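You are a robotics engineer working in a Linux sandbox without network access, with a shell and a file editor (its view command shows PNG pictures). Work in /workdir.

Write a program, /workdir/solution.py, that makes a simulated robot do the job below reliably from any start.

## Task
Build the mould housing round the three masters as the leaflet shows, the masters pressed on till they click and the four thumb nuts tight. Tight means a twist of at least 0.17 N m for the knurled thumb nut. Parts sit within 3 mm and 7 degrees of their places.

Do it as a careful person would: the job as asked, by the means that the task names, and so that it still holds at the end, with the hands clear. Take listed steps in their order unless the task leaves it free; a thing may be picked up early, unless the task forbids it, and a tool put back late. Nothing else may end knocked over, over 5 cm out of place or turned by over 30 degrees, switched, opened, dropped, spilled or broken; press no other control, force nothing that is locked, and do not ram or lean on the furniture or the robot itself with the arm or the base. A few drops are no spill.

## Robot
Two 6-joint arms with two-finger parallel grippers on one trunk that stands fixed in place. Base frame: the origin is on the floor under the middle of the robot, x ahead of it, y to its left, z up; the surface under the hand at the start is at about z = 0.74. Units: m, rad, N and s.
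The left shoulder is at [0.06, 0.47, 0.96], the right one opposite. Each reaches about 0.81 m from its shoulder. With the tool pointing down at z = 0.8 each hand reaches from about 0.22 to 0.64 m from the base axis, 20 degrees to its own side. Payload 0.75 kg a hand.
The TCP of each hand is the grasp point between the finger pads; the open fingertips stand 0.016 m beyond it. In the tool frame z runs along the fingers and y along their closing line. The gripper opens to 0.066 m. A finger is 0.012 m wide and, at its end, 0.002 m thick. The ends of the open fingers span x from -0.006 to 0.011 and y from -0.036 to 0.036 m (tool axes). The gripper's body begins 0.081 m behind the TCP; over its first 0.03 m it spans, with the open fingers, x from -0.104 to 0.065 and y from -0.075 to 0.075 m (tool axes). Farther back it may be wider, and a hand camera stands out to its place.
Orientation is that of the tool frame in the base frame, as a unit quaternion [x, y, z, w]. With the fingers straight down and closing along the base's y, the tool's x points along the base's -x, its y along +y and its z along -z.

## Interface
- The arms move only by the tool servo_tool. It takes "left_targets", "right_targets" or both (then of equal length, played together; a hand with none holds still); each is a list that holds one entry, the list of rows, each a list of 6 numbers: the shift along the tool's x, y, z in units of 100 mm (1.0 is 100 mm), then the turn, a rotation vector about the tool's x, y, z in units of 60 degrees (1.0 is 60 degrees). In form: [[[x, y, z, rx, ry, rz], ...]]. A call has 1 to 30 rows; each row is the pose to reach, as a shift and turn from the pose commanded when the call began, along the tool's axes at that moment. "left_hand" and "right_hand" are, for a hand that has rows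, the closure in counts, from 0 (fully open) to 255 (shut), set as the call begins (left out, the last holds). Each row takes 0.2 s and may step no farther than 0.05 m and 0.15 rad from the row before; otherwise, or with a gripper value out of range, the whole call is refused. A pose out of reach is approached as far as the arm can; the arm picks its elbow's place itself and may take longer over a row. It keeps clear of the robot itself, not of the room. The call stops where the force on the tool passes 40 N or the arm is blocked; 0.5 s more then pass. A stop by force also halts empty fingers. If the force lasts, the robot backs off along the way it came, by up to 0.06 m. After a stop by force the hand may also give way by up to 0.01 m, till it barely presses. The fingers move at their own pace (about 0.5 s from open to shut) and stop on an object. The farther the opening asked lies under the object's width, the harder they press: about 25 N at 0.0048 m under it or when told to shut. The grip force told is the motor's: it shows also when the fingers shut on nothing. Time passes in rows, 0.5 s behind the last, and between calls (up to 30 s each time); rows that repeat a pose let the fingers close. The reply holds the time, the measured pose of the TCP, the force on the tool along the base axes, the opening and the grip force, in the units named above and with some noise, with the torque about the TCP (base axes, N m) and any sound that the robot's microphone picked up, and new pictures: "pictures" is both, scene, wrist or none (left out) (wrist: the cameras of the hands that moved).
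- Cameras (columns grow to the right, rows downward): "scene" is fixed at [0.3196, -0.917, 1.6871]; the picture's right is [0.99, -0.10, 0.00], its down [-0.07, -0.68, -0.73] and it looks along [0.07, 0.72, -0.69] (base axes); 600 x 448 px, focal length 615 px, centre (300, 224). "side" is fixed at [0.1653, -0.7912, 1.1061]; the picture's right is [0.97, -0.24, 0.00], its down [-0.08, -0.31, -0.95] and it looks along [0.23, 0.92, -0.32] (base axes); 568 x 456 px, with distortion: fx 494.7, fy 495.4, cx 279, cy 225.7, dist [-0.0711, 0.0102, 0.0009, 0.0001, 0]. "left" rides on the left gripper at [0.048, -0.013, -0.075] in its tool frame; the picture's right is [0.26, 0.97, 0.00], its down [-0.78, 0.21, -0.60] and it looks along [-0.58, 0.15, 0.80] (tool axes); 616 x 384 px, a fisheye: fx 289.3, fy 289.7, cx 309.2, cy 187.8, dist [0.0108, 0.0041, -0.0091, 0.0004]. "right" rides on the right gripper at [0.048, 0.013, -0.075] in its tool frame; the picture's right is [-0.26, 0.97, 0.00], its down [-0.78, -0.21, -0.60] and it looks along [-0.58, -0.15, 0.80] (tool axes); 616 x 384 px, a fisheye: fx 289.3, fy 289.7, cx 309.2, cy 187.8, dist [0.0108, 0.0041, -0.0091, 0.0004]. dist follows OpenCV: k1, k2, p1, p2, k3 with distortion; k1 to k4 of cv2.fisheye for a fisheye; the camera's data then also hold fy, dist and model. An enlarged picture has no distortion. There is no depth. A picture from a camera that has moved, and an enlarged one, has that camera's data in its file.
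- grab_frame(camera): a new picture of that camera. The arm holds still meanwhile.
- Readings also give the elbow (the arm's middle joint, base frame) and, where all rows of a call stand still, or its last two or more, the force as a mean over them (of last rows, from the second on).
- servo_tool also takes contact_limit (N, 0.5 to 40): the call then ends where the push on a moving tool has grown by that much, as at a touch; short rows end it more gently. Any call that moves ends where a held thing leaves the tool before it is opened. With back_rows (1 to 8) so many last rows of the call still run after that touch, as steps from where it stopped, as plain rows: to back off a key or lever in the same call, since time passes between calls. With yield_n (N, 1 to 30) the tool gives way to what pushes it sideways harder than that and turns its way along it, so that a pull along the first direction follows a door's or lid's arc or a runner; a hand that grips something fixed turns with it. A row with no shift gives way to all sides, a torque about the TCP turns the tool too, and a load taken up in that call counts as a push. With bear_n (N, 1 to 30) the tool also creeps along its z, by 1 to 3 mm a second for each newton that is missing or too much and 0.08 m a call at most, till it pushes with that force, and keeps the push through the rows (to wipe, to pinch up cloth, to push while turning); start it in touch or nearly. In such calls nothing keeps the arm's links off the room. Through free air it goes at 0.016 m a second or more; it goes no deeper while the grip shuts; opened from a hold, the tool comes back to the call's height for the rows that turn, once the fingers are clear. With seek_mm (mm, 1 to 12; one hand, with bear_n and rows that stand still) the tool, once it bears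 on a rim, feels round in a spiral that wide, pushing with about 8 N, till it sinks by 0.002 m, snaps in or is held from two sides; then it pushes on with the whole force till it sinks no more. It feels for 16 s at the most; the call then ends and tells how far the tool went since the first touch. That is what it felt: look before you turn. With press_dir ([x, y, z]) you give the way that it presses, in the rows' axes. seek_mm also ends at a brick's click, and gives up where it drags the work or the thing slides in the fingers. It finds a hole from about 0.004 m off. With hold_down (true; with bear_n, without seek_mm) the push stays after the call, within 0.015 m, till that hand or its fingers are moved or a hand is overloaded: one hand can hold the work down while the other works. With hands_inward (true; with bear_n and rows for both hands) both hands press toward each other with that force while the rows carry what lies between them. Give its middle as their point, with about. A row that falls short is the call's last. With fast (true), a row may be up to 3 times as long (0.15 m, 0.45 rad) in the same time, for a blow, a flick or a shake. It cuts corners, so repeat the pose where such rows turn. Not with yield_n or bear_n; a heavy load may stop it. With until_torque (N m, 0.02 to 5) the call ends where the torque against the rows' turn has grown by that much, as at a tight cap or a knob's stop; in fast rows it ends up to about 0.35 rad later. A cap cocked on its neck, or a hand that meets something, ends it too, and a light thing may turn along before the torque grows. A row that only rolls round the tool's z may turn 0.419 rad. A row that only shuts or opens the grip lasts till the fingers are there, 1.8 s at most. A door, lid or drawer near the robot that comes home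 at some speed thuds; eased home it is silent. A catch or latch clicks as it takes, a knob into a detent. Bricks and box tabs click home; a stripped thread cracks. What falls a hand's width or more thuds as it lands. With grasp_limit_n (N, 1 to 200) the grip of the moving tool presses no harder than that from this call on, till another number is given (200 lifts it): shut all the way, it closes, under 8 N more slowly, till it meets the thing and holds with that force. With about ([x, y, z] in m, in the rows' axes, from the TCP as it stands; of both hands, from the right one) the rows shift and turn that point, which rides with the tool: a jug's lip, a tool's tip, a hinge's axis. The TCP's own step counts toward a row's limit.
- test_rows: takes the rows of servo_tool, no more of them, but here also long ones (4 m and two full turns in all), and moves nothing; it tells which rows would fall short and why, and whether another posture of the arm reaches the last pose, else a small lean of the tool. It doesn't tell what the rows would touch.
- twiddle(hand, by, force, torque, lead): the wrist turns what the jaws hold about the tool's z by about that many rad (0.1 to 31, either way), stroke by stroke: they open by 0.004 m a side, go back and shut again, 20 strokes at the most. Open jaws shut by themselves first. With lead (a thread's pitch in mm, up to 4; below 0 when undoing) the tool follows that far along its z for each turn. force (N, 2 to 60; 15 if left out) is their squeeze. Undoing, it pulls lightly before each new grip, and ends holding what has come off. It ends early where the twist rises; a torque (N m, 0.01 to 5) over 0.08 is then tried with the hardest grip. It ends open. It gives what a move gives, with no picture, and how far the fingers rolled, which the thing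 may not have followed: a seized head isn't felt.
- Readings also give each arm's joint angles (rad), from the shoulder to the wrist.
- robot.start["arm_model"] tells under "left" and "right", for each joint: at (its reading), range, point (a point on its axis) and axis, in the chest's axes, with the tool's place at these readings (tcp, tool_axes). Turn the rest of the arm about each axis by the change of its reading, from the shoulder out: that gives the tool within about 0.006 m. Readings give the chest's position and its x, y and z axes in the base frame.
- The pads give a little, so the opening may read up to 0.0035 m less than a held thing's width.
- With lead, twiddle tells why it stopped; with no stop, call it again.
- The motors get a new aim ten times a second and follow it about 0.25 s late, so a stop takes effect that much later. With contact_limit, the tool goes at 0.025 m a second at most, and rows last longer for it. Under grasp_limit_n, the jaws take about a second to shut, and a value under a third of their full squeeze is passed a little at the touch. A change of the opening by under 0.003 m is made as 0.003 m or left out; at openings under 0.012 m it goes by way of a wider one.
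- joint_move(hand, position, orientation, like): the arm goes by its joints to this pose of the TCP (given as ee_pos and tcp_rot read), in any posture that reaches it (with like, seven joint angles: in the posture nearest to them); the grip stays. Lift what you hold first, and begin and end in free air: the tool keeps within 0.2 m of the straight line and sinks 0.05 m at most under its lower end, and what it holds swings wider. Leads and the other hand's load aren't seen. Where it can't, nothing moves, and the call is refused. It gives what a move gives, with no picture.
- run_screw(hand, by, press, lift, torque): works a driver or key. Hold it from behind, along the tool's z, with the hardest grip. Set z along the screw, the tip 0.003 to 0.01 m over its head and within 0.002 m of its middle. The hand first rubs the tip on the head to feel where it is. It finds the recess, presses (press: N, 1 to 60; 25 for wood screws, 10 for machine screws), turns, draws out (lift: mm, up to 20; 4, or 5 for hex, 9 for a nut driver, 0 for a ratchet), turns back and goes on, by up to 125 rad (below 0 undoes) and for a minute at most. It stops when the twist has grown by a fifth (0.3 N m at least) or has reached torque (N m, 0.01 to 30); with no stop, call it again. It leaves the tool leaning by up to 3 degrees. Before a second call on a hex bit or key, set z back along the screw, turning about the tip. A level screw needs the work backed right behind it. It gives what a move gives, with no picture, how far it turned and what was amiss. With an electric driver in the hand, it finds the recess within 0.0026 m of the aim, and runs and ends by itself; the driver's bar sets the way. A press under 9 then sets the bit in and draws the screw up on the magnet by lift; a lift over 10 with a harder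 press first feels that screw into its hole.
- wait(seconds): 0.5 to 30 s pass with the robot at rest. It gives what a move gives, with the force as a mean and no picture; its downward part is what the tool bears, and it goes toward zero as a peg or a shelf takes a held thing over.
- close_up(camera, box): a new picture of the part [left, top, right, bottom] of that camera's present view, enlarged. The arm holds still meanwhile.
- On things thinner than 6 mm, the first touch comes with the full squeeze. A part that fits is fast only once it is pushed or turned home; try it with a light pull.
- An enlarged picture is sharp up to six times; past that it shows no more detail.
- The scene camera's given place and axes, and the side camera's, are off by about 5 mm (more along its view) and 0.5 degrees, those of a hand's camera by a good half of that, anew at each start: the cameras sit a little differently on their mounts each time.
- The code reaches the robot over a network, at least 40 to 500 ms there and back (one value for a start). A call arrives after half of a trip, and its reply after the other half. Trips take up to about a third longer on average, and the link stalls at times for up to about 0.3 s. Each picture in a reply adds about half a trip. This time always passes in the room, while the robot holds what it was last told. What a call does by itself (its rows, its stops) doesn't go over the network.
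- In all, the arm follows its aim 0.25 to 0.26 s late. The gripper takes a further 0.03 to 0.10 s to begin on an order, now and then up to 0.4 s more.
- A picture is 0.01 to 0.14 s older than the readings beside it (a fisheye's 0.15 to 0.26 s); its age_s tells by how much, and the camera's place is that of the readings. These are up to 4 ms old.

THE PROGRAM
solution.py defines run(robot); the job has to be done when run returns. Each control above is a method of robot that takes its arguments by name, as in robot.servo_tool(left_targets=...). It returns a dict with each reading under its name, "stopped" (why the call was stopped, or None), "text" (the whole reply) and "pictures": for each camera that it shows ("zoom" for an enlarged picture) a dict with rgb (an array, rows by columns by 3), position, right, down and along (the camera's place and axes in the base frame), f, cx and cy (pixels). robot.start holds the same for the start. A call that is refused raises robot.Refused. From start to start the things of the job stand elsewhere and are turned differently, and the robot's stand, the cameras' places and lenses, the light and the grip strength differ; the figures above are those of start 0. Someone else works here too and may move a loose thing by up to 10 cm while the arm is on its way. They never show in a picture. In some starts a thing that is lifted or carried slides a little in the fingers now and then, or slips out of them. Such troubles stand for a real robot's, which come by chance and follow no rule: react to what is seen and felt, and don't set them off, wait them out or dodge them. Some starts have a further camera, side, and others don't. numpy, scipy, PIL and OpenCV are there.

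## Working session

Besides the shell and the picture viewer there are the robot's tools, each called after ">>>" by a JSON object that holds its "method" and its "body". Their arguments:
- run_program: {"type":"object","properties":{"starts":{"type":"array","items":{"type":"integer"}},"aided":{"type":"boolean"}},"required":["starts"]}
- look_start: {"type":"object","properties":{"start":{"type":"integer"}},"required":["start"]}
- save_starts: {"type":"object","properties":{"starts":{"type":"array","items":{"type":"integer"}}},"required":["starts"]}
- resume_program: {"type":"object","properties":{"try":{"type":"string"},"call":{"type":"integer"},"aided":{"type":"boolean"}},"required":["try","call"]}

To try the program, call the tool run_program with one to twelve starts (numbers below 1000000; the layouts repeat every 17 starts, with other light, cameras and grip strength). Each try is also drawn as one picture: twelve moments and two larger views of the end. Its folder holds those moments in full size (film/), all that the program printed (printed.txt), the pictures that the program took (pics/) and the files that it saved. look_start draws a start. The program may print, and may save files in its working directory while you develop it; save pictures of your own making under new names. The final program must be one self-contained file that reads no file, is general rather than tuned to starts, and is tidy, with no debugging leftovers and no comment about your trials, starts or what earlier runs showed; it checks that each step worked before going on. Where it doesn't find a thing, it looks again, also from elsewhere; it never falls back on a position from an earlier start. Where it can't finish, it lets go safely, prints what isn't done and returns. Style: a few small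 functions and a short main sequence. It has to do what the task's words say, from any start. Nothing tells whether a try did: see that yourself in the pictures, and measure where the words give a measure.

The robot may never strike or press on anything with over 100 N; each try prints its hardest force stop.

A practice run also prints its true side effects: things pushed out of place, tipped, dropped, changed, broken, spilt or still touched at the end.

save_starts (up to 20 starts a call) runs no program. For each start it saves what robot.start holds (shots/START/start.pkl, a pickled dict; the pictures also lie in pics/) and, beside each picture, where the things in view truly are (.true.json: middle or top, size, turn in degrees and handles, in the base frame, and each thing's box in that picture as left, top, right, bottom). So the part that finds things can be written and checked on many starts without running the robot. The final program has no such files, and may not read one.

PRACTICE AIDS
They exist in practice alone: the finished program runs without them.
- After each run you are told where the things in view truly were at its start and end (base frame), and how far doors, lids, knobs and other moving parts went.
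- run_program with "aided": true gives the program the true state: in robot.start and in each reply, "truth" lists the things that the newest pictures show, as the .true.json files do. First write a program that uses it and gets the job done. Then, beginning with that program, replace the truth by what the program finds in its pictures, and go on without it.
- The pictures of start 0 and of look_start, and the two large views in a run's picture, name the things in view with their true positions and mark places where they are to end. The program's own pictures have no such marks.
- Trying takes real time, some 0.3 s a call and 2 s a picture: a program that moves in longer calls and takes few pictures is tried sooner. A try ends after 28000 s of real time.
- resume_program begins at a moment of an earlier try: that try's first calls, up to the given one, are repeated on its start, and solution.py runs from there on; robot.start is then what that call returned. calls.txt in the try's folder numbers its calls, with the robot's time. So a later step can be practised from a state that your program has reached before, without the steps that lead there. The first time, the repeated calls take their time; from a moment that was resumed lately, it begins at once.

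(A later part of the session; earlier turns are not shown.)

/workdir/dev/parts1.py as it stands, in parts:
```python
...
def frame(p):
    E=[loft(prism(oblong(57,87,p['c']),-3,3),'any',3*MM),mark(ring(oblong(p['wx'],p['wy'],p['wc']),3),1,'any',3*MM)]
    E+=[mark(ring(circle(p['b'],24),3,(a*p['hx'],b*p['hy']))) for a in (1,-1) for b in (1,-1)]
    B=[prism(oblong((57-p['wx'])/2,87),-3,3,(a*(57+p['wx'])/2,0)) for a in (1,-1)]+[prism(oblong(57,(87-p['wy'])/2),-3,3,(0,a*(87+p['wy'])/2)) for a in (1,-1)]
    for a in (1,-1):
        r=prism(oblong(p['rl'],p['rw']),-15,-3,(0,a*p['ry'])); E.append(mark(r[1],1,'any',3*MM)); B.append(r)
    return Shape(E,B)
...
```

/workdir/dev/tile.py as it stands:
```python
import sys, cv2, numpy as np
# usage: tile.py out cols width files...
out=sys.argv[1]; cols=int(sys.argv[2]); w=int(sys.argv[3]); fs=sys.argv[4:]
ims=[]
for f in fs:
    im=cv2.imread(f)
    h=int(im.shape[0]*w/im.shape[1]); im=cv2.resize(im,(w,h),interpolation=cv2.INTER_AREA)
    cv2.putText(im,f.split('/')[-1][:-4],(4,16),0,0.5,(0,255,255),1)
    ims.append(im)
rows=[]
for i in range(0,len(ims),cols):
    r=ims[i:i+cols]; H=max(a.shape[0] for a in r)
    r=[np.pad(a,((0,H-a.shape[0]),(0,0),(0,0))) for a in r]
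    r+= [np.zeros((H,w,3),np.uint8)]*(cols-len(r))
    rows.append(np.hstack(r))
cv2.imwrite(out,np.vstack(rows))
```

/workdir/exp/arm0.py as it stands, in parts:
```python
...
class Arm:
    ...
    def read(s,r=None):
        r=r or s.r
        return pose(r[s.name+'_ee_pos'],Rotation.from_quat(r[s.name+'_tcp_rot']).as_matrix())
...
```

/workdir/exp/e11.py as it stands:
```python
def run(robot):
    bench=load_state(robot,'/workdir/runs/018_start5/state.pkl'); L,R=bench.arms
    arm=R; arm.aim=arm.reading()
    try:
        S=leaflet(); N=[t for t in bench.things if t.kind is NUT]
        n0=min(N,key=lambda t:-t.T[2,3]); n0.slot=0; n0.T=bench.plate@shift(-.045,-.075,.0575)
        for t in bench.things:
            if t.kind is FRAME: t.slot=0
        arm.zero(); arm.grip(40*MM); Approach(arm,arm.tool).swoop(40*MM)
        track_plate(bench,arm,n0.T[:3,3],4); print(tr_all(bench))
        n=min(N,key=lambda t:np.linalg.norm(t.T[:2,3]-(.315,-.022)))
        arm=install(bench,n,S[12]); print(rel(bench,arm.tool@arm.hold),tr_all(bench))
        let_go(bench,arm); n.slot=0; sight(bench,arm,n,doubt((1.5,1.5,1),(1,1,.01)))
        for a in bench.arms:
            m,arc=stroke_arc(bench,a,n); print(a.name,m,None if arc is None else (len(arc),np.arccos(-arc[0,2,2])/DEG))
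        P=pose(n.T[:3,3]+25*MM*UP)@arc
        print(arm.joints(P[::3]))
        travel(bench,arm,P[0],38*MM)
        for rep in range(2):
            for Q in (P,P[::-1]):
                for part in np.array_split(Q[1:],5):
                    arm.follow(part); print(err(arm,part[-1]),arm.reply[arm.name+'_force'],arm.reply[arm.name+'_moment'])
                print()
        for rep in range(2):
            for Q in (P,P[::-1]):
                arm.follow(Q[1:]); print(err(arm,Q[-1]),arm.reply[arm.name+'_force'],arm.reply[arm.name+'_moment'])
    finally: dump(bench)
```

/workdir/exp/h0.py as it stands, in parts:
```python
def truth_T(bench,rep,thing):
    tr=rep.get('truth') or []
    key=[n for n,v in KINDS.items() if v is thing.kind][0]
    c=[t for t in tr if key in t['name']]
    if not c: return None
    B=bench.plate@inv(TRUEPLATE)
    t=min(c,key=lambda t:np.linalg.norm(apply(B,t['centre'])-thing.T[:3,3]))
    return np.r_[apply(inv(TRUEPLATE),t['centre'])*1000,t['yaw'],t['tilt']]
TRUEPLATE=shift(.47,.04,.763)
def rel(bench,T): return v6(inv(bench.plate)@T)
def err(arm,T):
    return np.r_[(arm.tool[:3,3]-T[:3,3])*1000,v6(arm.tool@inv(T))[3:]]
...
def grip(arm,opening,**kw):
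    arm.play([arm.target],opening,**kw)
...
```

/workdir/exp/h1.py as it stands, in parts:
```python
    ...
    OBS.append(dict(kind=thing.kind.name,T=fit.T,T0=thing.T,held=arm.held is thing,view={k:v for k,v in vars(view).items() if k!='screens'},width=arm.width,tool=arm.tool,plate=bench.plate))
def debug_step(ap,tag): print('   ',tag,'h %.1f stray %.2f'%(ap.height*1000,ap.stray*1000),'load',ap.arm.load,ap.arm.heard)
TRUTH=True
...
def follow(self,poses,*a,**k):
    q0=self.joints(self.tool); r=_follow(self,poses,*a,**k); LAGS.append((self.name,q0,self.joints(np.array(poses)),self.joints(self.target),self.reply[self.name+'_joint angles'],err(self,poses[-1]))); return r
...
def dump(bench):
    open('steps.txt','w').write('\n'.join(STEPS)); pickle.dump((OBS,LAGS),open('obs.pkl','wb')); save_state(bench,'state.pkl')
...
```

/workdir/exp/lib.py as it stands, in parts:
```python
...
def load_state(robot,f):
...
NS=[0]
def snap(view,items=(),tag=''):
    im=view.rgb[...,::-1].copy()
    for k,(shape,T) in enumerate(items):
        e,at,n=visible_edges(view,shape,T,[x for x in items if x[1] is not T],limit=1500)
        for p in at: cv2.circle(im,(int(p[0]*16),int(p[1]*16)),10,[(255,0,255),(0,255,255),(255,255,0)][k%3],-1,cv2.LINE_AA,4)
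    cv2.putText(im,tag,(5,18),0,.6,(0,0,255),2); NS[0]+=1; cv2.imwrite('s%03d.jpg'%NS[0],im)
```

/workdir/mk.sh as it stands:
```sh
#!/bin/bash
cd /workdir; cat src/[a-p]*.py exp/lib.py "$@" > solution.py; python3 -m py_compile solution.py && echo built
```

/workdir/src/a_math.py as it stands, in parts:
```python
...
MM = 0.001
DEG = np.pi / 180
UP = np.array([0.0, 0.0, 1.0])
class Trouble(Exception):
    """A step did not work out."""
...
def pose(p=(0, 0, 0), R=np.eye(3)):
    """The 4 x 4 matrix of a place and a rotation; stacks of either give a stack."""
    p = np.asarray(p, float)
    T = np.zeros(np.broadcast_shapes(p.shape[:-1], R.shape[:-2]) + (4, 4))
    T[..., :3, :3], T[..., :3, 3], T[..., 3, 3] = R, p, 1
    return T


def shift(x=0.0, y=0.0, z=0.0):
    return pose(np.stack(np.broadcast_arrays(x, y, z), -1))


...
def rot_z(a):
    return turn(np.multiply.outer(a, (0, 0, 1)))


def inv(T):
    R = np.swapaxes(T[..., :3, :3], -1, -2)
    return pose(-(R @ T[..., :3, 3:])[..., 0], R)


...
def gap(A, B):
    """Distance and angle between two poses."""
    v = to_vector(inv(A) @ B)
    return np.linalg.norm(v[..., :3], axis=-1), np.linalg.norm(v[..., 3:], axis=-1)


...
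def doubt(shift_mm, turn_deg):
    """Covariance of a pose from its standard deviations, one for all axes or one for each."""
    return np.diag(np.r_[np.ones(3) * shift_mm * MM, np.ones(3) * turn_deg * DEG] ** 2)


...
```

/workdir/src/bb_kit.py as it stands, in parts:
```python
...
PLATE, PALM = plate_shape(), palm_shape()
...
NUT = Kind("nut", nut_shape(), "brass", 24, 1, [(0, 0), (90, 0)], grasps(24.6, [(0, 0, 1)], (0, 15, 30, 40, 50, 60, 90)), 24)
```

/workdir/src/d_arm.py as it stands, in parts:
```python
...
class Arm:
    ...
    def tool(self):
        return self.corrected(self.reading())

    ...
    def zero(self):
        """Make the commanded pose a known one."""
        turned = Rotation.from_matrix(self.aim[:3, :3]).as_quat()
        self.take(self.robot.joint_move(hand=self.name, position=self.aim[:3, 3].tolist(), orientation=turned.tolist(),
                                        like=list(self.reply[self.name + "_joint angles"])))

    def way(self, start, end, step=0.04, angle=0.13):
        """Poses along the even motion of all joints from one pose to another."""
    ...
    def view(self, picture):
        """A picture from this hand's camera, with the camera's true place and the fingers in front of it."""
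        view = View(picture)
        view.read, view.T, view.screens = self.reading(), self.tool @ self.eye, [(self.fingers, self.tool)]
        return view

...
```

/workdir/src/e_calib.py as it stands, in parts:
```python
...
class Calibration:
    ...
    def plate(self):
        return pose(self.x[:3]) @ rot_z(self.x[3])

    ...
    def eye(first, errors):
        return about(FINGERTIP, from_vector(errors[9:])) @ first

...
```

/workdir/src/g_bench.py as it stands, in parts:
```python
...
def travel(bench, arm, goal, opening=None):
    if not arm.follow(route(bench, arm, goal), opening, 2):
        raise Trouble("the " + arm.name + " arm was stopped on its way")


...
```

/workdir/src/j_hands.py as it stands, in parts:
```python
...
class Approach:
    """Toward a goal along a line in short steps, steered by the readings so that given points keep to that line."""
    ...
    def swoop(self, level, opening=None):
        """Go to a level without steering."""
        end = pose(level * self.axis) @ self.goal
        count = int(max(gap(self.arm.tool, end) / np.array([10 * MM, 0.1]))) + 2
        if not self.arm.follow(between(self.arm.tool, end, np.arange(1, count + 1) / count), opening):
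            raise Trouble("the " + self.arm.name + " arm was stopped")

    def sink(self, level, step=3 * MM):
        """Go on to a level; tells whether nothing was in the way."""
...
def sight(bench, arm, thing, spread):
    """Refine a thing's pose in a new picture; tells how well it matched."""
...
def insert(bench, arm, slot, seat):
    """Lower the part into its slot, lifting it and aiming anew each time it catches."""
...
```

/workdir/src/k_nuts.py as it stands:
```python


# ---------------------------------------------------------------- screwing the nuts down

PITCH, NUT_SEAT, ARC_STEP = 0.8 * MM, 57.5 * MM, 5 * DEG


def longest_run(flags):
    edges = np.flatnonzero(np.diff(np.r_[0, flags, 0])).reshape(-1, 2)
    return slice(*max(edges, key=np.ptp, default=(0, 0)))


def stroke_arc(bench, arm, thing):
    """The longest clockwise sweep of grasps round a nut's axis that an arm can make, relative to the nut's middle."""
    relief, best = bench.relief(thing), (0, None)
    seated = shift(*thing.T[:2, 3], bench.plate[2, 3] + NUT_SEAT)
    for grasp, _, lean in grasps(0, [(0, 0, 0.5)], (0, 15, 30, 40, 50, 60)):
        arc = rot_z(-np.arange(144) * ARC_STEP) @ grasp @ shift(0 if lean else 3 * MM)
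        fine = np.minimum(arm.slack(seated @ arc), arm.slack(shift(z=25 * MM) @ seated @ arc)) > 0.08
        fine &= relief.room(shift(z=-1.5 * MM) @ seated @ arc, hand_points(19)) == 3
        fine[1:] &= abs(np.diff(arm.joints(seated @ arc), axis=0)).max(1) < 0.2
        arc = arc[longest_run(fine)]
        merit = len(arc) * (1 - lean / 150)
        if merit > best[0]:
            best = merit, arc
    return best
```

>>> {"method": "resume_program", "body": {"try": "019_start5", "call": 873, "aided": true}}

```text
start 5: the program crashed; ended at 1208 s after 4 calls; force stops 0; side effects: none; picture: runs/020_start5/film.png
truly, at the start (base frame, m): slotted corner post middle [0.367, 0.268, 0.775], turned 154.0 degrees; slotted corner post middle [0.292, 0.23, 0.775], turned 177.0 degrees; slotted corner post middle [0.311, 0.42, 0.752], turned -179.0 degrees; slotted corner post middle [0.304, 0.182, 0.775], turned -175.0 degrees; long acrylic wall middle [0.55, -0.185, 0.773], turned -90.0 degrees; long acrylic wall middle [0.495, -0.185, 0.773], turned -90.0 degrees; short acrylic wall middle [0.44, -0.185, 0.773], turned -90.0 degrees; short acrylic wall middle [0.385, -0.185, 0.773], turned -90.0 degrees; black clamp frame middle [0.51, 0.27, 0.766], turned -90.0 degrees; orange egg master middle [0.335, 0.02, 0.768], turned -90.0 degrees; purple crystal master middle [0.371, 0.137, 0.762], turned -35.0 degrees; red cone master middle [0.335, 0.08, 0.769], turned -90.0 degrees; knurled thumb nut middle [0.315, -0.022, 0.757], turned -150.0 degrees; knurled thumb nut middle [0.275, 0.06, 0.749], turned 131.0 degrees; knurled thumb nut middle [0.416, -0.287, 0.757], turned -134.0 degrees; knurled thumb nut middle [0.293, -0.321, 0.752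], turned 179.0 degrees
truly, at the end (base frame, m): slotted corner post middle [0.509, -0.038, 0.784], turned 179.0 degrees; slotted corner post middle [0.514, 0.112, 0.784], turned -1.0 degrees; slotted corner post middle [0.423, 0.115, 0.784], turned 178.0 degrees; slotted corner post middle [0.419, -0.035, 0.784], turned -92.0 degrees; long acrylic wall middle [0.511, 0.038, 0.785], turned -92.0 degrees; long acrylic wall middle [0.421, 0.04, 0.785], turned -91.0 degrees; short acrylic wall middle [0.468, 0.113, 0.785], turned -2.0 degrees; short acrylic wall middle [0.465, -0.036, 0.785], turned 179.0 degrees; black clamp frame middle [0.467, 0.039, 0.811], turned -92.0 degrees; orange egg master middle [0.467, 0.078, 0.78], turned -97.0 degrees; purple crystal master middle [0.372, 0.137, 0.762], turned -35.0 degrees; red cone master middle [0.466, -0.002, 0.782], turned -4.0 degrees; knurled thumb nut middle [0.315, -0.022, 0.757], turned -150.0 degrees; knurled thumb nut middle [0.275, 0.06, 0.749], turned 134.0 degrees; knurled thumb nut middle [0.42, -0.036, 0.82], turned -56.0 degrees; knurled thumb nut middle [0.293, -0.321, 0.752], turned 179.0 degrees
Traceback (most recent call last):
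  File "solution.py", line 1580, in run
    track_plate(bench,arm,n0.T[:3,3],4); print(tr_all(bench))
    ~~~~~~~~~~~^^^^^^^^^^^^^^^^^^^^^^^^
  File "solution.py", line 1300, in track_plate
    debug_plate(bench, view, fit, covers)
    ^^^^^^^^^^^
NameError: name 'debug_plate' is not defined. Did you mean: 'debug_step'?
```

```bash
cd /workdir; cat > dev/ed.py <<'EOF'
def sub(f,a,b,n=1):
    s=open(f).read()
    if s.count(a)<1: print('NOT FOUND',f,repr(a[:70])); return
    open(f,'w').write(s.replace(a,b) if n==0 else s.replace(a,b,n))
def cut(f,start,end,new=''):
    s=open(f).read(); i=s.index(start); j=s.index(end,i) if end else len(s); open(f,'w').write(s[:i]+new+s[j:])
EOF
python3 - <<'EOF'
import sys; sys.path.insert(0,'dev')
from ed import *
sub('exp/h0.py','B=bench.plate@inv(TRUEPLATE)','B=bench.board@inv(TRUEPLATE)')
sub('exp/h0.py','inv(bench.plate)@T','inv(bench.board)@T')
sub('exp/h1.py','def debug_step','''def debug_plate(bench,view,fit,covers):
    view.screens=view.screens+covers; snap(view,[(PLATE,fit.T)],'%d plate'%(NS[0]+1)); print(NS[0],'plate',rel(bench,fit.T),'sup %.2f'%fit.support,fit.count,'sd',np.sqrt(np.diag(np.linalg.inv(fit.information[:2,:2]+np.eye(2))))*1000)
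def tr_all(bench,tag=''):
    r=bench.robot.grab_frame(camera='scene'); return [(np.round((np.array(t['centre'])-TRUEPLATE[:3,3])*1000).tolist(),t['yaw']) for t in r['truth'] if ('nut' in t['name'] and t['centre'][2]>.8) or 'frame' in t['name']]
def debug_step''')
sub('exp/e11.py','arm.zero(); arm.grip(40*MM); Approach(arm,arm.tool).swoop(40*MM)','Approach(arm,arm.tool).swoop(40*MM); arm.zero(); arm.grip(40*MM)')
EOF
grep -n "plate" exp/lib.py exp/h0.py | cut -c1-150; ./mk.sh exp/h0.py exp/h1.py exp/e11.py
```

```text
exp/lib.py:8:    pickle.dump(dict(plate=bench.plate,droop=[a.droop for a in bench.arms],cal=(bench.calibration.x,bench.calibration.eyes,bench.calibrat
exp/lib.py:13:    b.board=b.calibration.plate; b.plate=S.get('plate',b.board)
built
```

>>> {"method": "resume_program", "body": {"try": "019_start5", "call": 873, "aided": true}}

```text
start 5: the program ran to its end; ended at 1335 s after 75 calls; force stops 0; side effects: none; picture: runs/021_start5/film.png
truly, at the start (base frame, m): slotted corner post middle [0.367, 0.268, 0.775], turned 154.0 degrees; slotted corner post middle [0.292, 0.23, 0.775], turned 177.0 degrees; slotted corner post middle [0.311, 0.42, 0.752], turned -179.0 degrees; slotted corner post middle [0.304, 0.182, 0.775], turned -175.0 degrees; long acrylic wall middle [0.55, -0.185, 0.773], turned -90.0 degrees; long acrylic wall middle [0.495, -0.185, 0.773], turned -90.0 degrees; short acrylic wall middle [0.44, -0.185, 0.773], turned -90.0 degrees; short acrylic wall middle [0.385, -0.185, 0.773], turned -90.0 degrees; black clamp frame middle [0.51, 0.27, 0.766], turned -90.0 degrees; orange egg master middle [0.335, 0.02, 0.768], turned -90.0 degrees; purple crystal master middle [0.371, 0.137, 0.762],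 turned -35.0 degrees; red cone master middle [0.335, 0.08, 0.769], turned -90.0 degrees; knurled thumb nut middle [0.315, -0.022, 0.757], turned -150.0 degrees; knurled thumb nut middle [0.275, 0.06, 0.749], turned 131.0 degrees; knurled thumb nut middle [0.416, -0.287, 0.757], turned -134.0 degrees; knurled thumb nut middle [0.293, -0.321, 0.752], turned 179.0 degrees
truly, at the end (base frame, m): slotted corner post middle [0.51, -0.037, 0.784], turned 180.0 degrees; slotted corner post middle [0.513, 0.113, 0.784], turned 0.0 degrees; slotted corner post middle [0.423, 0.115, 0.784], turned 179.0 degrees; slotted corner post middle [0.42, -0.035, 0.784], turned -92.0 degrees; long acrylic wall middle [0.511, 0.038, 0.785], turned -91.0 degrees; long acrylic wall middle [0.422, 0.04, 0.785], turned -91.0 degrees; short acrylic wall middle [0.468, 0.113, 0.785], turned -2.0 degrees; short acrylic wall middle [0.465, -0.036, 0.785], turned 180.0 degrees; black clamp frame middle [0.467, 0.039, 0.811], turned -92.0 degrees; orange egg master middle [0.467, 0.079, 0.78], turned -97.0 degrees; purple crystal master middle [0.372, 0.137, 0.762], turned -35.0 degrees; red cone master middle [0.467, -0.001, 0.782], turned -4.0 degrees; knurled thumb nut middle [0.511, -0.037, 0.825], turned -157.0 degrees; knurled thumb nut middle [0.275, 0.06, 0.749], turned 134.0 degrees; knurled thumb nut middle [0.421, -0.036, 0.82], turned -56.0 degrees; knurled thumb nut middle [0.293, -0.321, 0.752], turned 179.0 degrees
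7.0], -55.0)]
6 nut  fit [ 40.45 -77.57  62.42   0.06   0.69  44.11] sup 0.65 88 change [-2.02  0.16 -1.05  0.55  1.16 -0.  ]
   truth [  41.  -77.   62. -157.    0.]
left 10.4 (13, np.float64(30.000000000000004))
right 22.400000000000002 (28, np.float64(29.99999999999999))
[[ 0.61  1.04  0.6   0.52  1.36 -1.37]
 [ 0.62  0.89  0.9   0.5   1.1  -1.19]
 [ 0.66  0.79  1.08  0.45  0.9  -0.94]
 [ 0.7   0.73  1.19  0.32  0.74 -0.6 ]
 [ 0.75  0.7   1.24  0.11  0.65 -0.18]
 [ 0.8   0.71  1.24 -0.14  0.66  0.29]
 [ 0.85  0.74  1.18 -0.34  0.76  0.71]
 [ 0.89  0.8   1.06 -0.45  0.92  1.03]
 [ 0.92  0.9   0.87 -0.5   1.13  1.27]
 [ 0.93  1.07  0.54 -0.51  1.41  1.44]]
[ 0.1  -0.13 -1.97 -0.57  0.24  0.42] [11.0, 7.5, -2.9] [-0.01, 0.1, 0.1]
[-1.26 -1.   -2.33 -0.18  0.23  0.45] [9.9, 7.6, -2.3] [-0.12, 0.1, 0.08]
[-0.34  0.21  1.59  0.27 -0.02  0.1 ] [-7.2, -8.0, 0.7] [0.07, -0.04, 0.06]
[-0.11 -0.37  1.32  0.14 -0.12  0.04] [-6.7, -9.9, -0.4] [0.05, -0.02, 0.06]
[-0.79 -0.8  -0.04  0.13  0.23  0.15] [-7.1, -9.8, 0.0] [0.03, 0.0, 0.13]

[-0.57 -0.2  -2.36  0.08  0.25 -0.2 ] [5.7, 6.4, -2.8] [0.02, 0.0, -0.09]
[-0.16 -0.45 -1.99  0.01  0.35 -0.25] [5.8, 7.6, -3.3] [-0.04, 0.04, -0.08]
[ 0.62  0.33  0.78 -0.12  0.15 -0.13] [-8.7, -6.2, 0.8] [0.03, -0.06, -0.09]
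[ 0.92 -0.48 -0.05 -0.17  0.09  0.03] [-9.2, -7.0, 1.3] [0.0, -0.04, -0.1]
[-0.1  -0.51  0.88 -0.46 -0.11 -0.11] [-13.3, -8.3, 0.1] [-0.02, -0.05, -0.1]

[-0.06 -1.67 -1.09 -0.05 -0.06  0.1 ] [10.5, 7.4, -1.9] [-0.04, 0.09, 0.12]
[-0.34 -0.12 -2.62 -0.19  0.38  0.21] [9.1, 8.1, -1.8] [-0.06, 0.08, 0.05]
[ 0.25  0.2   1.19  0.11 -0.08  0.32] [-4.5, -6.8, 0.5] [0.04, -0.03, 0.06]
[ 0.09 -0.17  1.02  0.14 -0.12  0.04] [-6.2, -7.2, 1.4] [0.01, 0.01, 0.09]
[ 0.71  0.21 -0.66  0.32  0.31 -0.04] [-8.2, -12.7, 1.1] [0.05, 0.06, 0.13]

[-1.3  -0.99 -1.65 -0.04  0.62 -0.22] [7.2, 10.2, -1.8] [-0.06, 0.03, -0.09]
[-0.17 -0.45 -2.5   0.15  0.28 -0.23] [8.2, 8.6, -1.5] [-0.1, 0.06, -0.09]
[ 0.78 -1.74  0.88  0.02 -0.02 -0.25] [-6.9, -5.1, 1.4] [0.03, -0.05, -0.1]
[ 0.82 -0.66  1.23  0.   -0.1   0.07] [-9.7, -6.2, 1.4] [-0.03, -0.05, -0.08]
[ 0.26 -1.59  0.48 -0.19 -0.13 -0.21] [-10.2, -5.9, 0.6] [-0.06, -0.04, -0.1]

[ 0.21 -0.8   0.34  0.37  0.18  0.1 ] [-8.9, -12.1, 0.3] [0.01, -0.01, 0.13]
[-0.39  0.39 -1.21 -0.27 -0.01  0.26] [-11.9, -8.0, -0.2] [-0.03, -0.09, -0.03]
[-0.98 -0.9   0.26  0.24  0.09  0.08] [-10.0, -12.7, -0.1] [0.01, -0.08, 0.11]
[-0.34 -1.29 -0.9  -0.12  0.1  -0.06] [-12.1, -7.7, 0.5] [0.0, -0.02, -0.11]
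```

```bash
cd /workdir; head -22 runs/021_start5/printed.txt | cut -c1-200; python3 dev/tile.py out/t.jpg 3 480 runs/021_start5/s00[1-7].jpg; tail -1 runs/021_start5/calls.txt
```

```text
1 plate [-2.31 -1.55  0.    0.    0.   -0.73] sup 0.77 172 sd [0.05 0.05]
[([-2.0, -1.0, 48.0], -92.0), ([-49.0, -76.0, 57.0], -55.0)]
== nut cost 1.4 right 6 2 15 cpu 1.9 t 1206.4
2 nut  fit [-155.4   -60.98   -4.24   -0.3     0.57  -60.  ] sup 0.70 88 change [-1.08  0.16  0.76 -0.52  0.32 -0.  ]
   truth [-155.  -62.   -6. -150.    0.]
3 nut held fit [-155.2   -61.43   27.48   -0.36    1.09   29.94] sup 0.69 63 change [ 0.13 -0.16 -0.73 -0.16  0.    0.  ]
   truth [-155.  -62.   27. -150.    1.]
   seat hold [-0.55 -0.12  0.45  0.16  0.03 -0.04]
4 nut held fit [ 45.69 -81.26  80.23  -0.08   0.6   43.81] sup 0.74 62 change [ 0.11 -0.07 -0.27  0.07  0.24  0.  ]
   truth [  45.  -81.   81. -136.    0.]
5 plate [-2.11 -1.22  0.   -0.    0.   -0.87] sup 0.63 133 sd [0.06 0.05]
    gate h 3.1 stray 0.35 load -0.8 
    end h 1.4 stray 0.71 load -1.9 
[ 42.   -76.28  63.48  -0.02  -0.62  44.11] [([-3.0, -1.0, 48.0], -92.0), ([41.0, -77.0, 62.0], -157.0), ([-49.0, -76.0, 57.0], -55.0)]
6 nut  fit [ 40.45 -77.57  62.42   0.06   0.69  44.11] sup 0.65 88 change [-2.02  0.16 -1.05  0.55  1.16 -0.  ]
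   truth [  41.  -77.   62. -157.    0.]
left 10.4 (13, np.float64(30.000000000000004))
right 22.400000000000002 (28, np.float64(29.99999999999999))
[[ 0.61  1.04  0.6   0.52  1.36 -1.37]
 [ 0.62  0.89  0.9   0.5   1.1  -1.19]
 [ 0.66  0.79  1.08  0.45  0.9  -0.94]
 [ 0.7   0.73  1.19  0.32  0.74 -0.6 ]
948 1335.0 s servo_tool
```

View /workdir/out/t.jpg

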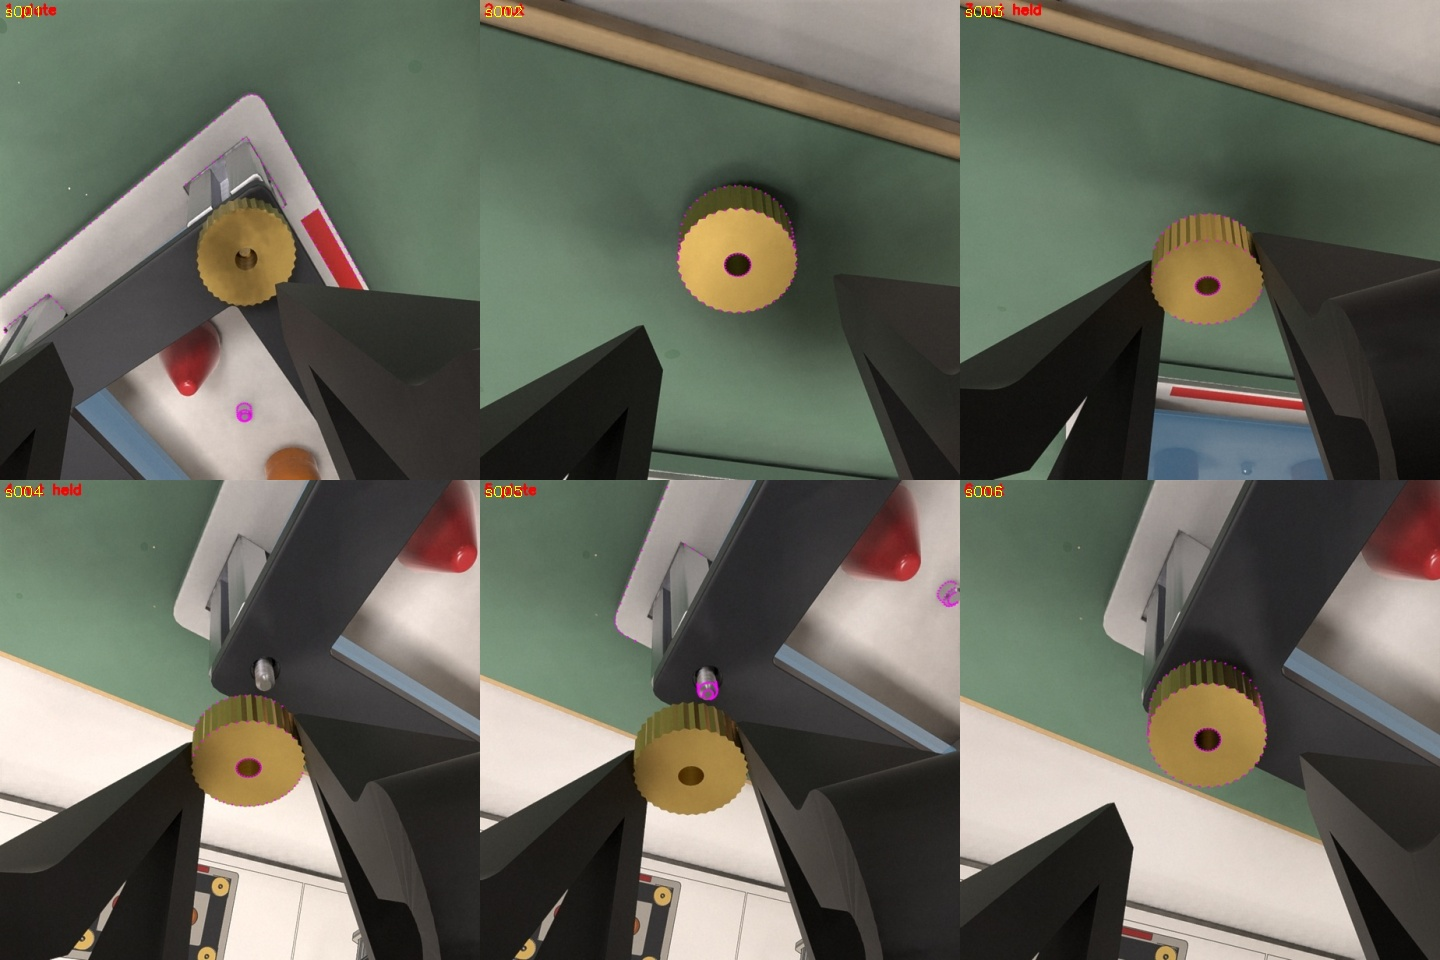

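```bash
cd /workdir; python3 - <<'EOF'
import sys; sys.path.insert(0,'dev')
from ed import *
sub('src/k_nuts.py','PITCH, NUT_SEAT, ARC_STEP = 0.8 * MM, 57.5 * MM, 5 * DEG','PITCH, NUT_SEAT, TIGHT = 0.8 * MM, 57.5 * MM, 0.17\nARC_STEP, NUT_OPENING = 7.5 * DEG, 38 * MM')
sub('src/k_nuts.py','np.arange(144)','np.arange(96)')
sub('src/k_nuts.py','.max(1) < 0.2','.max(1) < 0.3')
EOF
cat >> src/k_nuts.py <<'EOF'


def twist(arm, centre):
    """The torque about the upright through a point that works against a clockwise turn, the joints' friction included."""
    force, moment = (np.array(arm.reply[arm.name + name]) for name in ("_force", "_moment"))
    return (moment + np.cross(arm.tool[:3, 3] - centre, force))[2]


def sweep(arm, poses, opening=None):
    """Go through poses; if the grip is to change, give the fingers time for that first."""
    if not arm.follow(poses[[0] * 3 * (opening is not None) + list(range(1, len(poses)))], opening):
        if arm.width > 15 * MM:
            raise Trouble("the " + arm.name + " arm was stopped at a nut")


def screw_down(bench, arm, thing, arc):
    centre = thing.T[:3, 3].copy()
    seat = bench.plate[2, 3] + NUT_SEAT
    travel(bench, arm, pose(centre + 22 * MM * UP) @ arc[0], NUT_OPENING)
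    Approach(arm, pose(centre) @ arc[0]).swoop(0)
    pieces = np.array_split(np.arange(1, len(arc)), (len(arc) + 7) // 9)
    free = []
    for stroke in range(60):
        print(stroke, 'start', err(arm, pose(centre) @ arc[0]), end=' ')
        for piece in pieces:
            sweep(arm, pose(centre) @ arc[piece[0] - 1:piece[-1] + 1], 0 if piece[0] == 1 else None)
            centre[2] = max(centre[2] - len(piece) * ARC_STEP * PITCH / (2 * np.pi), seat)
            free.append(twist(arm, centre))
            print(err(arm, pose(centre) @ arc[piece[-1]])[:3], 'tw %.2f w %.1f' % (free[-1], arm.width * 1000), end=' ')
            if free[-1] > 0.22:
                break
        print(tr_all(bench) if stroke % 3 == 0 or free[-1] > 0.22 else '')
        if free[-1] > 0.22:
            break
        sweep(arm, pose(centre) @ arc[::-1], NUT_OPENING)
    mid = len(arc) // 2
    for rep in range(2):
        arm.follow(arm.tool[None], NUT_OPENING, 2)
        sweep(arm, arm.way(arm.tool, pose(centre) @ arc[mid - 2]))
        sight(bench, arm, thing, doubt((3, 3, 3), (1, 1, .01)))
        arm.grip(0)
        for k in range(1, 6):
            arm.follow((pose(centre) @ rot_z(-4 * k * DEG) @ arc[mid - 2])[None])
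            print(k, err(arm, pose(centre) @ rot_z(-4 * k * DEG) @ arc[mid - 2]), 'tw %.2f w %.1f' % (twist(arm, centre), arm.width * 1000))
        print(tr_all(bench))
    arm.follow(arm.tool[None], NUT_OPENING, 2)
    Approach(arm, arm.tool).swoop(25 * MM)
EOF
cat > exp/e12.py <<'EOF'
def run(robot):
    bench=load_state(robot,'/workdir/runs/021_start5/state.pkl'); L,R=bench.arms
    try:
        n=max([t for t in bench.things if t.kind is NUT],key=lambda t:t.T[2,3])
        m,arc=stroke_arc(bench,R,n); print(len(arc))
        screw_down(bench,R,n,arc)
    finally: dump(bench)
EOF
./mk.sh exp/h0.py exp/h1.py exp/e12.py
```

```text
built
```

>>> {"method": "resume_program", "body": {"try": "021_start5", "call": 948, "aided": true}}

```text
start 5: the program ran to its end; ended at 1378 s after 29 calls; force stops 0; side effects: none; picture: runs/022_start5/film.png
truly, at the start (base frame, m): slotted corner post middle [0.367, 0.268, 0.775], turned 154.0 degrees; slotted corner post middle [0.292, 0.23, 0.775], turned 177.0 degrees; slotted corner post middle [0.311, 0.42, 0.752], turned -179.0 degrees; slotted corner post middle [0.304, 0.182, 0.775], turned -175.0 degrees; long acrylic wall middle [0.55, -0.185, 0.773], turned -90.0 degrees; long acrylic wall middle [0.495, -0.185, 0.773], turned -90.0 degrees; short acrylic wall middle [0.44, -0.185, 0.773], turned -90.0 degrees; short acrylic wall middle [0.385, -0.185, 0.773], turned -90.0 degrees; black clamp frame middle [0.51, 0.27, 0.766], turned -90.0 degrees; orange egg master middle [0.335, 0.02, 0.768], turned -90.0 degrees; purple crystal master middle [0.371, 0.137, 0.762], turned -35.0 degrees; red cone master middle [0.335, 0.08, 0.769], turned -90.0 degrees; knurled thumb nut middle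 [0.315, -0.022, 0.757], turned -150.0 degrees; knurled thumb nut middle [0.275, 0.06, 0.749], turned 131.0 degrees; knurled thumb nut middle [0.416, -0.287, 0.757], turned -134.0 degrees; knurled thumb nut middle [0.293, -0.321, 0.752], turned 179.0 degrees
truly, at the end (base frame, m): slotted corner post middle [0.507, -0.04, 0.784], turned 179.0 degrees; slotted corner post middle [0.513, 0.11, 0.784], turned -1.0 degrees; slotted corner post middle [0.422, 0.114, 0.784], turned 178.0 degrees; slotted corner post middle [0.418, -0.037, 0.784], turned -93.0 degrees; long acrylic wall middle [0.509, 0.036, 0.785], turned -92.0 degrees; long acrylic wall middle [0.42, 0.039, 0.785], turned -92.0 degrees; short acrylic wall middle [0.468, 0.111, 0.785], turned -3.0 degrees; short acrylic wall middle [0.462, -0.038, 0.785], turned 179.0 degrees; black clamp frame middle [0.466, 0.037, 0.811], turned -93.0 degrees; orange egg master middle [0.467, 0.077, 0.78], turned -98.0 degrees; purple crystal master middle [0.371, 0.137, 0.762], turned -35.0 degrees; red cone master middle [0.464, -0.003, 0.782], turned -5.0 degrees; knurled thumb nut middle [0.508, -0.04, 0.825], turned 36.0 degrees; knurled thumb nut middle [0.275, 0.06, 0.749], turned 134.0 degrees; knurled thumb nut middle [0.418, -0.037, 0.82], turned -56.0 degrees; knurled thumb nut middle [0.293, -0.321, 0.752], turned 179.0 degrees
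18
0 start [-0.1  -0.39 -5.31 -0.53  0.46  0.25] [-0.98 -0.08 -5.13] tw 0.06 w 23.5 [-1.73 -0.03 -4.65] tw 0.23 w 23.5 [([-3.0, -1.0, 48.0], -92.0), ([40.0, -78.0, 62.0], 76.0), ([-50.0, -76.0, 57.0], -56.0)]
1 nut  fit [ 38.58 -78.66  62.33   0.02   0.82  44.11] sup 0.71 88 change [-2.1   0.52 -0.11  0.01  0.14 -0.  ]
   truth [ 40. -78.  62.  76.   0.]
1 [ 0.22  1.12 -1.02 -0.17  0.27  0.31] tw 0.09 w 22.2
2 [ 0.34  1.05 -0.85  0.14 -0.07  0.31] tw 0.05 w 22.2
3 [ 0.06  0.53 -1.   -0.08 -0.01  0.24] tw 0.08 w 22.2
4 [-0.75  0.03 -1.12 -0.02  0.05  0.25] tw 0.08 w 22.2
5 [-0.75 -0.1  -1.18 -0.2   0.2  -0.32] tw 0.14 w 22.2
[([-4.0, -2.0, 48.0], -92.0), ([39.0, -79.0, 62.0], 56.0), ([-51.0, -76.0, 57.0], -56.0)]
2 nut  fit [ 37.9  -79.41  61.91  -0.28   0.85  44.11] sup 0.72 88 change [-1.   -0.06 -0.44 -0.26  0.13  0.  ]
   truth [ 39. -79.  62.  56.   0.]
1 [-0.17  0.72 -1.04 -0.15 -0.08  0.24] tw 0.12 w 23.8
2 [-0.06  0.54 -1.04  0.04 -0.08  0.13] tw 0.09 w 23.8
3 [-0.13  0.32 -1.1  -0.    0.02 -0.07] tw 0.09 w 23.8
4 [-0.34 -0.18 -1.01 -0.11  0.05  0.08] tw 0.10 w 23.8
5 [-0.66 -0.6  -1.08 -0.33  0.17 -0.24] tw 0.07 w 23.8
[([-4.0, -3.0, 48.0], -93.0), ([38.0, -80.0, 62.0], 36.0), ([-52.0, -77.0, 57.0], -56.0)]
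```

```bash
cd /workdir; cat runs/022_start5/printed.txt | cut -c1-250
```

```text
18
0 start [-0.1  -0.39 -5.31 -0.53  0.46  0.25] [-0.98 -0.08 -5.13] tw 0.06 w 23.5 [-1.73 -0.03 -4.65] tw 0.23 w 23.5 [([-3.0, -1.0, 48.0], -92.0), ([40.0, -78.0, 62.0], 76.0), ([-50.0, -76.0, 57.0], -56.0)]
1 nut  fit [ 38.58 -78.66  62.33   0.02   0.82  44.11] sup 0.71 88 change [-2.1   0.52 -0.11  0.01  0.14 -0.  ]
   truth [ 40. -78.  62.  76.   0.]
1 [ 0.22  1.12 -1.02 -0.17  0.27  0.31] tw 0.09 w 22.2
2 [ 0.34  1.05 -0.85  0.14 -0.07  0.31] tw 0.05 w 22.2
3 [ 0.06  0.53 -1.   -0.08 -0.01  0.24] tw 0.08 w 22.2
4 [-0.75  0.03 -1.12 -0.02  0.05  0.25] tw 0.08 w 22.2
5 [-0.75 -0.1  -1.18 -0.2   0.2  -0.32] tw 0.14 w 22.2
[([-4.0, -2.0, 48.0], -92.0), ([39.0, -79.0, 62.0], 56.0), ([-51.0, -76.0, 57.0], -56.0)]
2 nut  fit [ 37.9  -79.41  61.91  -0.28   0.85  44.11] sup 0.72 88 change [-1.   -0.06 -0.44 -0.26  0.13  0.  ]
   truth [ 39. -79.  62.  56.   0.]
1 [-0.17  0.72 -1.04 -0.15 -0.08  0.24] tw 0.12 w 23.8
2 [-0.06  0.54 -1.04  0.04 -0.08  0.13] tw 0.09 w 23.8
3 [-0.13  0.32 -1.1  -0.    0.02 -0.07] tw 0.09 w 23.8
4 [-0.34 -0.18 -1.01 -0.11  0.05  0.08] tw 0.10 w 23.8
5 [-0.66 -0.6  -1.08 -0.33  0.17 -0.24] tw 0.07 w 23.8
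[([-4.0, -3.0, 48.0], -93.0), ([38.0, -80.0, 62.0], 36.0), ([-52.0, -77.0, 57.0], -56.0)]
```

```bash
cd /workdir; python3 - <<'EOF'
import sys; sys.path.insert(0,'dev')
from ed import *
sub('src/k_nuts.py','arc = arc[longest_run(fine)]','arc = arc[longest_run(fine)][:37]')
cut('src/k_nuts.py','def sweep(',None,'''class Strokes:
    """One hand at a nut on its stud: it grips, turns along an arc, lets go and goes back."""

    def __init__(self, bench, arm, thing, arc):
        self.arm, self.arc, self.centre, self.at = arm, arc, thing.T[:3, 3].copy(), len(arc) // 2
        self.seat, self.turned, self.twists = bench.plate[2, 3] + NUT_SEAT, 0, []
        travel(bench, arm, shift(z=25 * MM) @ self.pose(self.at), NUT_OPENING)
        approach = Approach(arm, self.pose(self.at))
        approach.swoop(10 * MM)
        approach.sink(0.5 * MM)

    def pose(self, at):
        return pose(self.centre) @ rot_z(-at * ARC_STEP) @ self.arc[0]

    def move(self, end, opening=None):
        """Go to a place on the arc; if the grip is to change, the fingers first get time for that."""
        stops = np.linspace(self.at, end, int(np.ceil(abs(end - self.at))) + 1)
        stops = np.r_[stops[:1].repeat(0 if opening is None else 3), stops[1:]]
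        done, self.at = self.arm.follow(self.pose(stops), opening), end
        if not done and self.arm.width > 15 * MM:
            raise Trouble("the " + self.arm.name + " arm was stopped at a nut")

    def regrip(self, at):
        self.move(at, NUT_OPENING)
        print('  regrip',err(self.arm,self.pose(at))[:3],end=' ')
        for _ in range(2):
            if gap(self.arm.tool, self.pose(at))[0] > 2.2 * MM:
                self.arm.follow(self.pose(np.array([at])))
                print(err(self.arm,self.pose(at))[:3],end=' ')

    def turn(self, end, opening=None):
        """Turn the nut on, and give the twist that it then answers with."""
        angle = (end - self.at) * ARC_STEP
        self.move(end, opening)
        self.turned += angle
        self.centre[2] = max(self.centre[2] - angle * PITCH / (2 * np.pi), self.seat)
        self.twists.append(twist(self.arm, self.centre))
        print(err(self.arm,self.pose(end))[:3],'tw %.2f w %.1f'%(self.twists[-1],self.arm.width*1000),end=' ')
        return self.twists[-1]

    def stroke(self):
        """A whole stroke, in pieces; tells whether the nut seems to have met the frame."""
        self.regrip(0)
        ends = np.linspace(0, len(self.arc) - 1, (len(self.arc) + 5) // 7 + 1)[1:]
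        return any(self.turn(end, 0 if end == ends[0] else None) > 0.21 for end in ends)

    def wrench(self):
        """Turn slowly in a fresh grip, and give the twist beyond the joints' friction."""
        friction = np.percentile(self.twists, 40)
        self.regrip(len(self.arc) / 2 - 2)
        twists = [self.turn(self.at + 0.45, None if k else 0) for k in range(5)]
        return np.mean(twists[1:]) - friction

    def leave(self):
        self.arm.follow(self.arm.tool[None], NUT_OPENING, 2)
        Approach(self.arm, self.arm.tool).swoop(25 * MM)


def screw_down(bench, arm, thing, arc):
    strokes = Strokes(bench, arm, thing, arc)
    k = 0
    while strokes.turned < 9 * 2 * np.pi:
        met = strokes.stroke()
        k += 1
        print('turned %.0f'%(strokes.turned/DEG), tr_all(bench) if k % 3 == 0 or met else '')
        if met:
            t = strokes.wrench()
            print('WRENCH %.3f'%t, tr_all(bench))
            if t > TIGHT:
                print('WRENCH %.3f'%strokes.wrench(), tr_all(bench))
                break
    strokes.leave()
    sight(bench, arm, thing, doubt((3, 3, 3), (1, 1, .01)))
''')
sub('exp/e12.py','021_start5','022_start5')
EOF
./mk.sh exp/h0.py exp/h1.py exp/e12.py; tail -1 runs/022_start5/calls.txt
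```

```text
built
977 1378.3 s servo_tool
```

>>> {"method": "resume_program", "body": {"try": "022_start5", "call": 977, "aided": true}}

```text
start 5: the program ran to its end; ended at 1669 s after 128 calls; force stops 0; side effects: none; picture: runs/023_start5/film.png
truly, at the start (base frame, m): slotted corner post middle [0.367, 0.268, 0.775], turned 154.0 degrees; slotted corner post middle [0.292, 0.23, 0.775], turned 177.0 degrees; slotted corner post middle [0.311, 0.42, 0.752], turned -179.0 degrees; slotted corner post middle [0.304, 0.182, 0.775], turned -175.0 degrees; long acrylic wall middle [0.55, -0.185, 0.773], turned -90.0 degrees; long acrylic wall middle [0.495, -0.185, 0.773], turned -90.0 degrees; short acrylic wall middle [0.44, -0.185, 0.773], turned -90.0 degrees; short acrylic wall middle [0.385, -0.185, 0.773], turned -90.0 degrees; black clamp frame middle [0.51, 0.27, 0.766], turned -90.0 degrees; orange egg master middle [0.335, 0.02, 0.768], turned -90.0 degrees; purple crystal master middle [0.371, 0.137, 0.762], turned -35.0 degrees; red cone master middle [0.335, 0.08, 0.769], turned -90.0 degrees; knurled thumb nut middle [0.315, -0.022, 0.757], turned -150.0 degrees; knurled thumb nut middle [0.275, 0.06, 0.749], turned 131.0 degrees; knurled thumb nut middle [0.416, -0.287, 0.757], turned -134.0 degrees; knurled thumb nut middle [0.293, -0.321, 0.752], turned 179.0 degrees
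truly, at the end (base frame, m): slotted corner post middle [0.504, -0.044, 0.784], turned 178.0 degrees; slotted corner post middle [0.512, 0.105, 0.784], turned -3.0 degrees; slotted corner post middle [0.422, 0.111, 0.784], turned 177.0 degrees; slotted corner post middle [0.414, -0.039, 0.784], turned -94.0 degrees; long acrylic wall middle [0.507, 0.031, 0.785], turned -93.0 degrees; long acrylic wall middle [0.418, 0.037, 0.785], turned -93.0 degrees; short acrylic wall middle [0.467, 0.108, 0.785], turned -4.0 degrees; short acrylic wall middle [0.459, -0.041, 0.785], turned 177.0 degrees; black clamp frame middle [0.463, 0.034, 0.811], turned -94.0 degrees; orange egg master middle [0.465, 0.073, 0.78], turned -99.0 degrees; purple crystal master middle [0.371, 0.137, 0.762], turned -35.0 degrees; red cone master middle [0.461, -0.007, 0.782], turned -6.0 degrees; knurled thumb nut middle [0.504, -0.044, 0.82], turned 173.0 degrees; knurled thumb nut middle [0.274, 0.06, 0.749], turned 135.0 degrees; knurled thumb nut middle [0.414, -0.039, 0.82], turned -57.0 degrees; knurled thumb nut middle [0.293, -0.321, 0.752], turned 179.0 degrees
14] tw 0.08 w 22.0 [ 2.07 -3.73 -0.89] tw 0.09 w 22.0 turned 1688 [([-5.0, -5.0, 48.0], -93.0), ([38.0, -82.0, 58.0], 143.0), ([-52.0, -79.0, 57.0], -56.0)]
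  regrip [-0.39 -0.39 -0.04] [ 1.29 -0.38  0.33] tw 0.09 w 23.8 [ 2.53 -1.96  0.5 ] tw 0.08 w 23.8 [ 2.67 -3.63  0.65] tw 0.07 w 23.8 turned 1800 
  regrip [-0.91 -0.47 -1.88] [ 0.77 -0.68 -1.74] tw 0.14 w 22.0 [ 1.71 -2.16 -1.62] tw 0.07 w 22.0 [ 2.45 -3.72 -1.77] tw 0.07 w 22.0 turned 1912 
  regrip [-0.08  0.42  1.13] [ 1.6  -0.39  1.22] tw 0.12 w 23.8 [ 2.92 -1.96  1.28] tw 0.20 w 23.8 [ 2.38 -3.53  1.27] tw 0.32 w 22.0 turned 2025 [([-4.0, -5.0, 48.0], -93.0), ([38.0, -83.0, 57.0], -170.0), ([-52.0, -80.0, 57.0], -56.0)]
  regrip [-0.53 -0.47 -4.29] [ 0.09 -0.77 -0.4 ] [ 0.83 -1.52 -0.3 ] tw 0.21 w 23.8 [ 0.8  -1.58 -0.28] tw 0.20 w 23.5 [ 1.14 -1.51 -0.2 ] tw 0.10 w 23.5 [ 1.28 -1.55 -0.08] tw 0.08 w 23.0 [ 1.13 -1.89 -0.15] tw -0.02 w 22.5 WRENCH -0.012 [([-4.0, -5.0, 48.0], -93.0), ([38.0, -82.0, 57.0], -171.0), ([-52.0, -80.0, 57.0], -56.0)]
  regrip [-0.97  0.82 -0.09] [ 0.78 -0.27  0.07] tw 0.52 w 22.5 turned 2079 [([-5.0, -6.0, 48.0], -93.0), ([37.0, -83.0, 57.0], 178.0), ([-52.0, -80.0, 57.0], -56.0)]
  regrip [-1.19 -0.48 -1.47] [-0.27 -1.82 -1.68] tw 0.24 w 23.5 [-0.13 -1.96 -1.58] tw 0.33 w 23.8 [-0.47 -2.21 -1.55] tw 0.31 w 23.8 [-0.43 -2.35 -1.44] tw 0.22 w 23.8 [-0.28 -2.29 -1.31] tw 0.15 w 23.8 WRENCH 0.152 [([-5.0, -5.0, 48.0], -93.0), ([37.0, -83.0, 57.0], 177.0), ([-53.0, -79.0, 57.0], -57.0)]
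  regrip [-1.91 -0.17 -1.27] [0.23 1.23 2.37] [-1.84 -0.77 -4.37] [-0.1  -0.19 -1.5 ] tw 0.49 w 22.2 turned 2134 [([-5.0, -6.0, 48.0], -93.0), ([36.0, -83.0, 57.0], 176.0), ([-53.0, -79.0, 57.0], -57.0)]
  regrip [ 0.48 -1.28 -2.1 ] [ 0.17 -1.58 -2.  ] [ 0.18 -1.38 -1.6 ] [ 0.33 -1.12 -1.4 ] tw 0.38 w 23.5 [ 0.17 -1.56 -1.29] tw 0.34 w 23.8 [-0.67 -2.31 -1.23] tw 0.37 w 23.8 [-0.13 -2.15 -1.14] tw 0.28 w 23.8 [-0.17 -2.19 -1.22] tw 0.19 w 23.8 WRENCH 0.190 [([-6.0, -6.0, 48.0], -93.0), ([35.0, -84.0, 57.0], 175.0), ([-55.0, -79.0, 57.0], -57.0)]
  regrip [-1.6  -0.46  0.62] [-0.34 -0.32  0.8 ] tw 0.37 w 23.0 [ 0.1  -0.15  0.89] tw 0.40 w 23.2 [1.16 0.1  0.89] tw 0.36 w 23.5 [ 1.41 -0.24  1.01] tw 0.31 w 23.5 [ 1.95 -0.59  1.12] tw 0.06 w 23.0 WRENCH 0.176 [([-7.0, -6.0, 48.0], -94.0), ([34.0, -84.0, 57.0], 173.0), ([-56.0, -79.0, 57.0], -57.0)]
1 nut  fit [ 38.46 -80.76  62.47  -0.01   1.11  44.11] sup 0.08 88 change [-0.55 -1.36  0.56  0.33  0.14 -0.  ]
   truth [ 34. -84.  57. 173.   0.]
```

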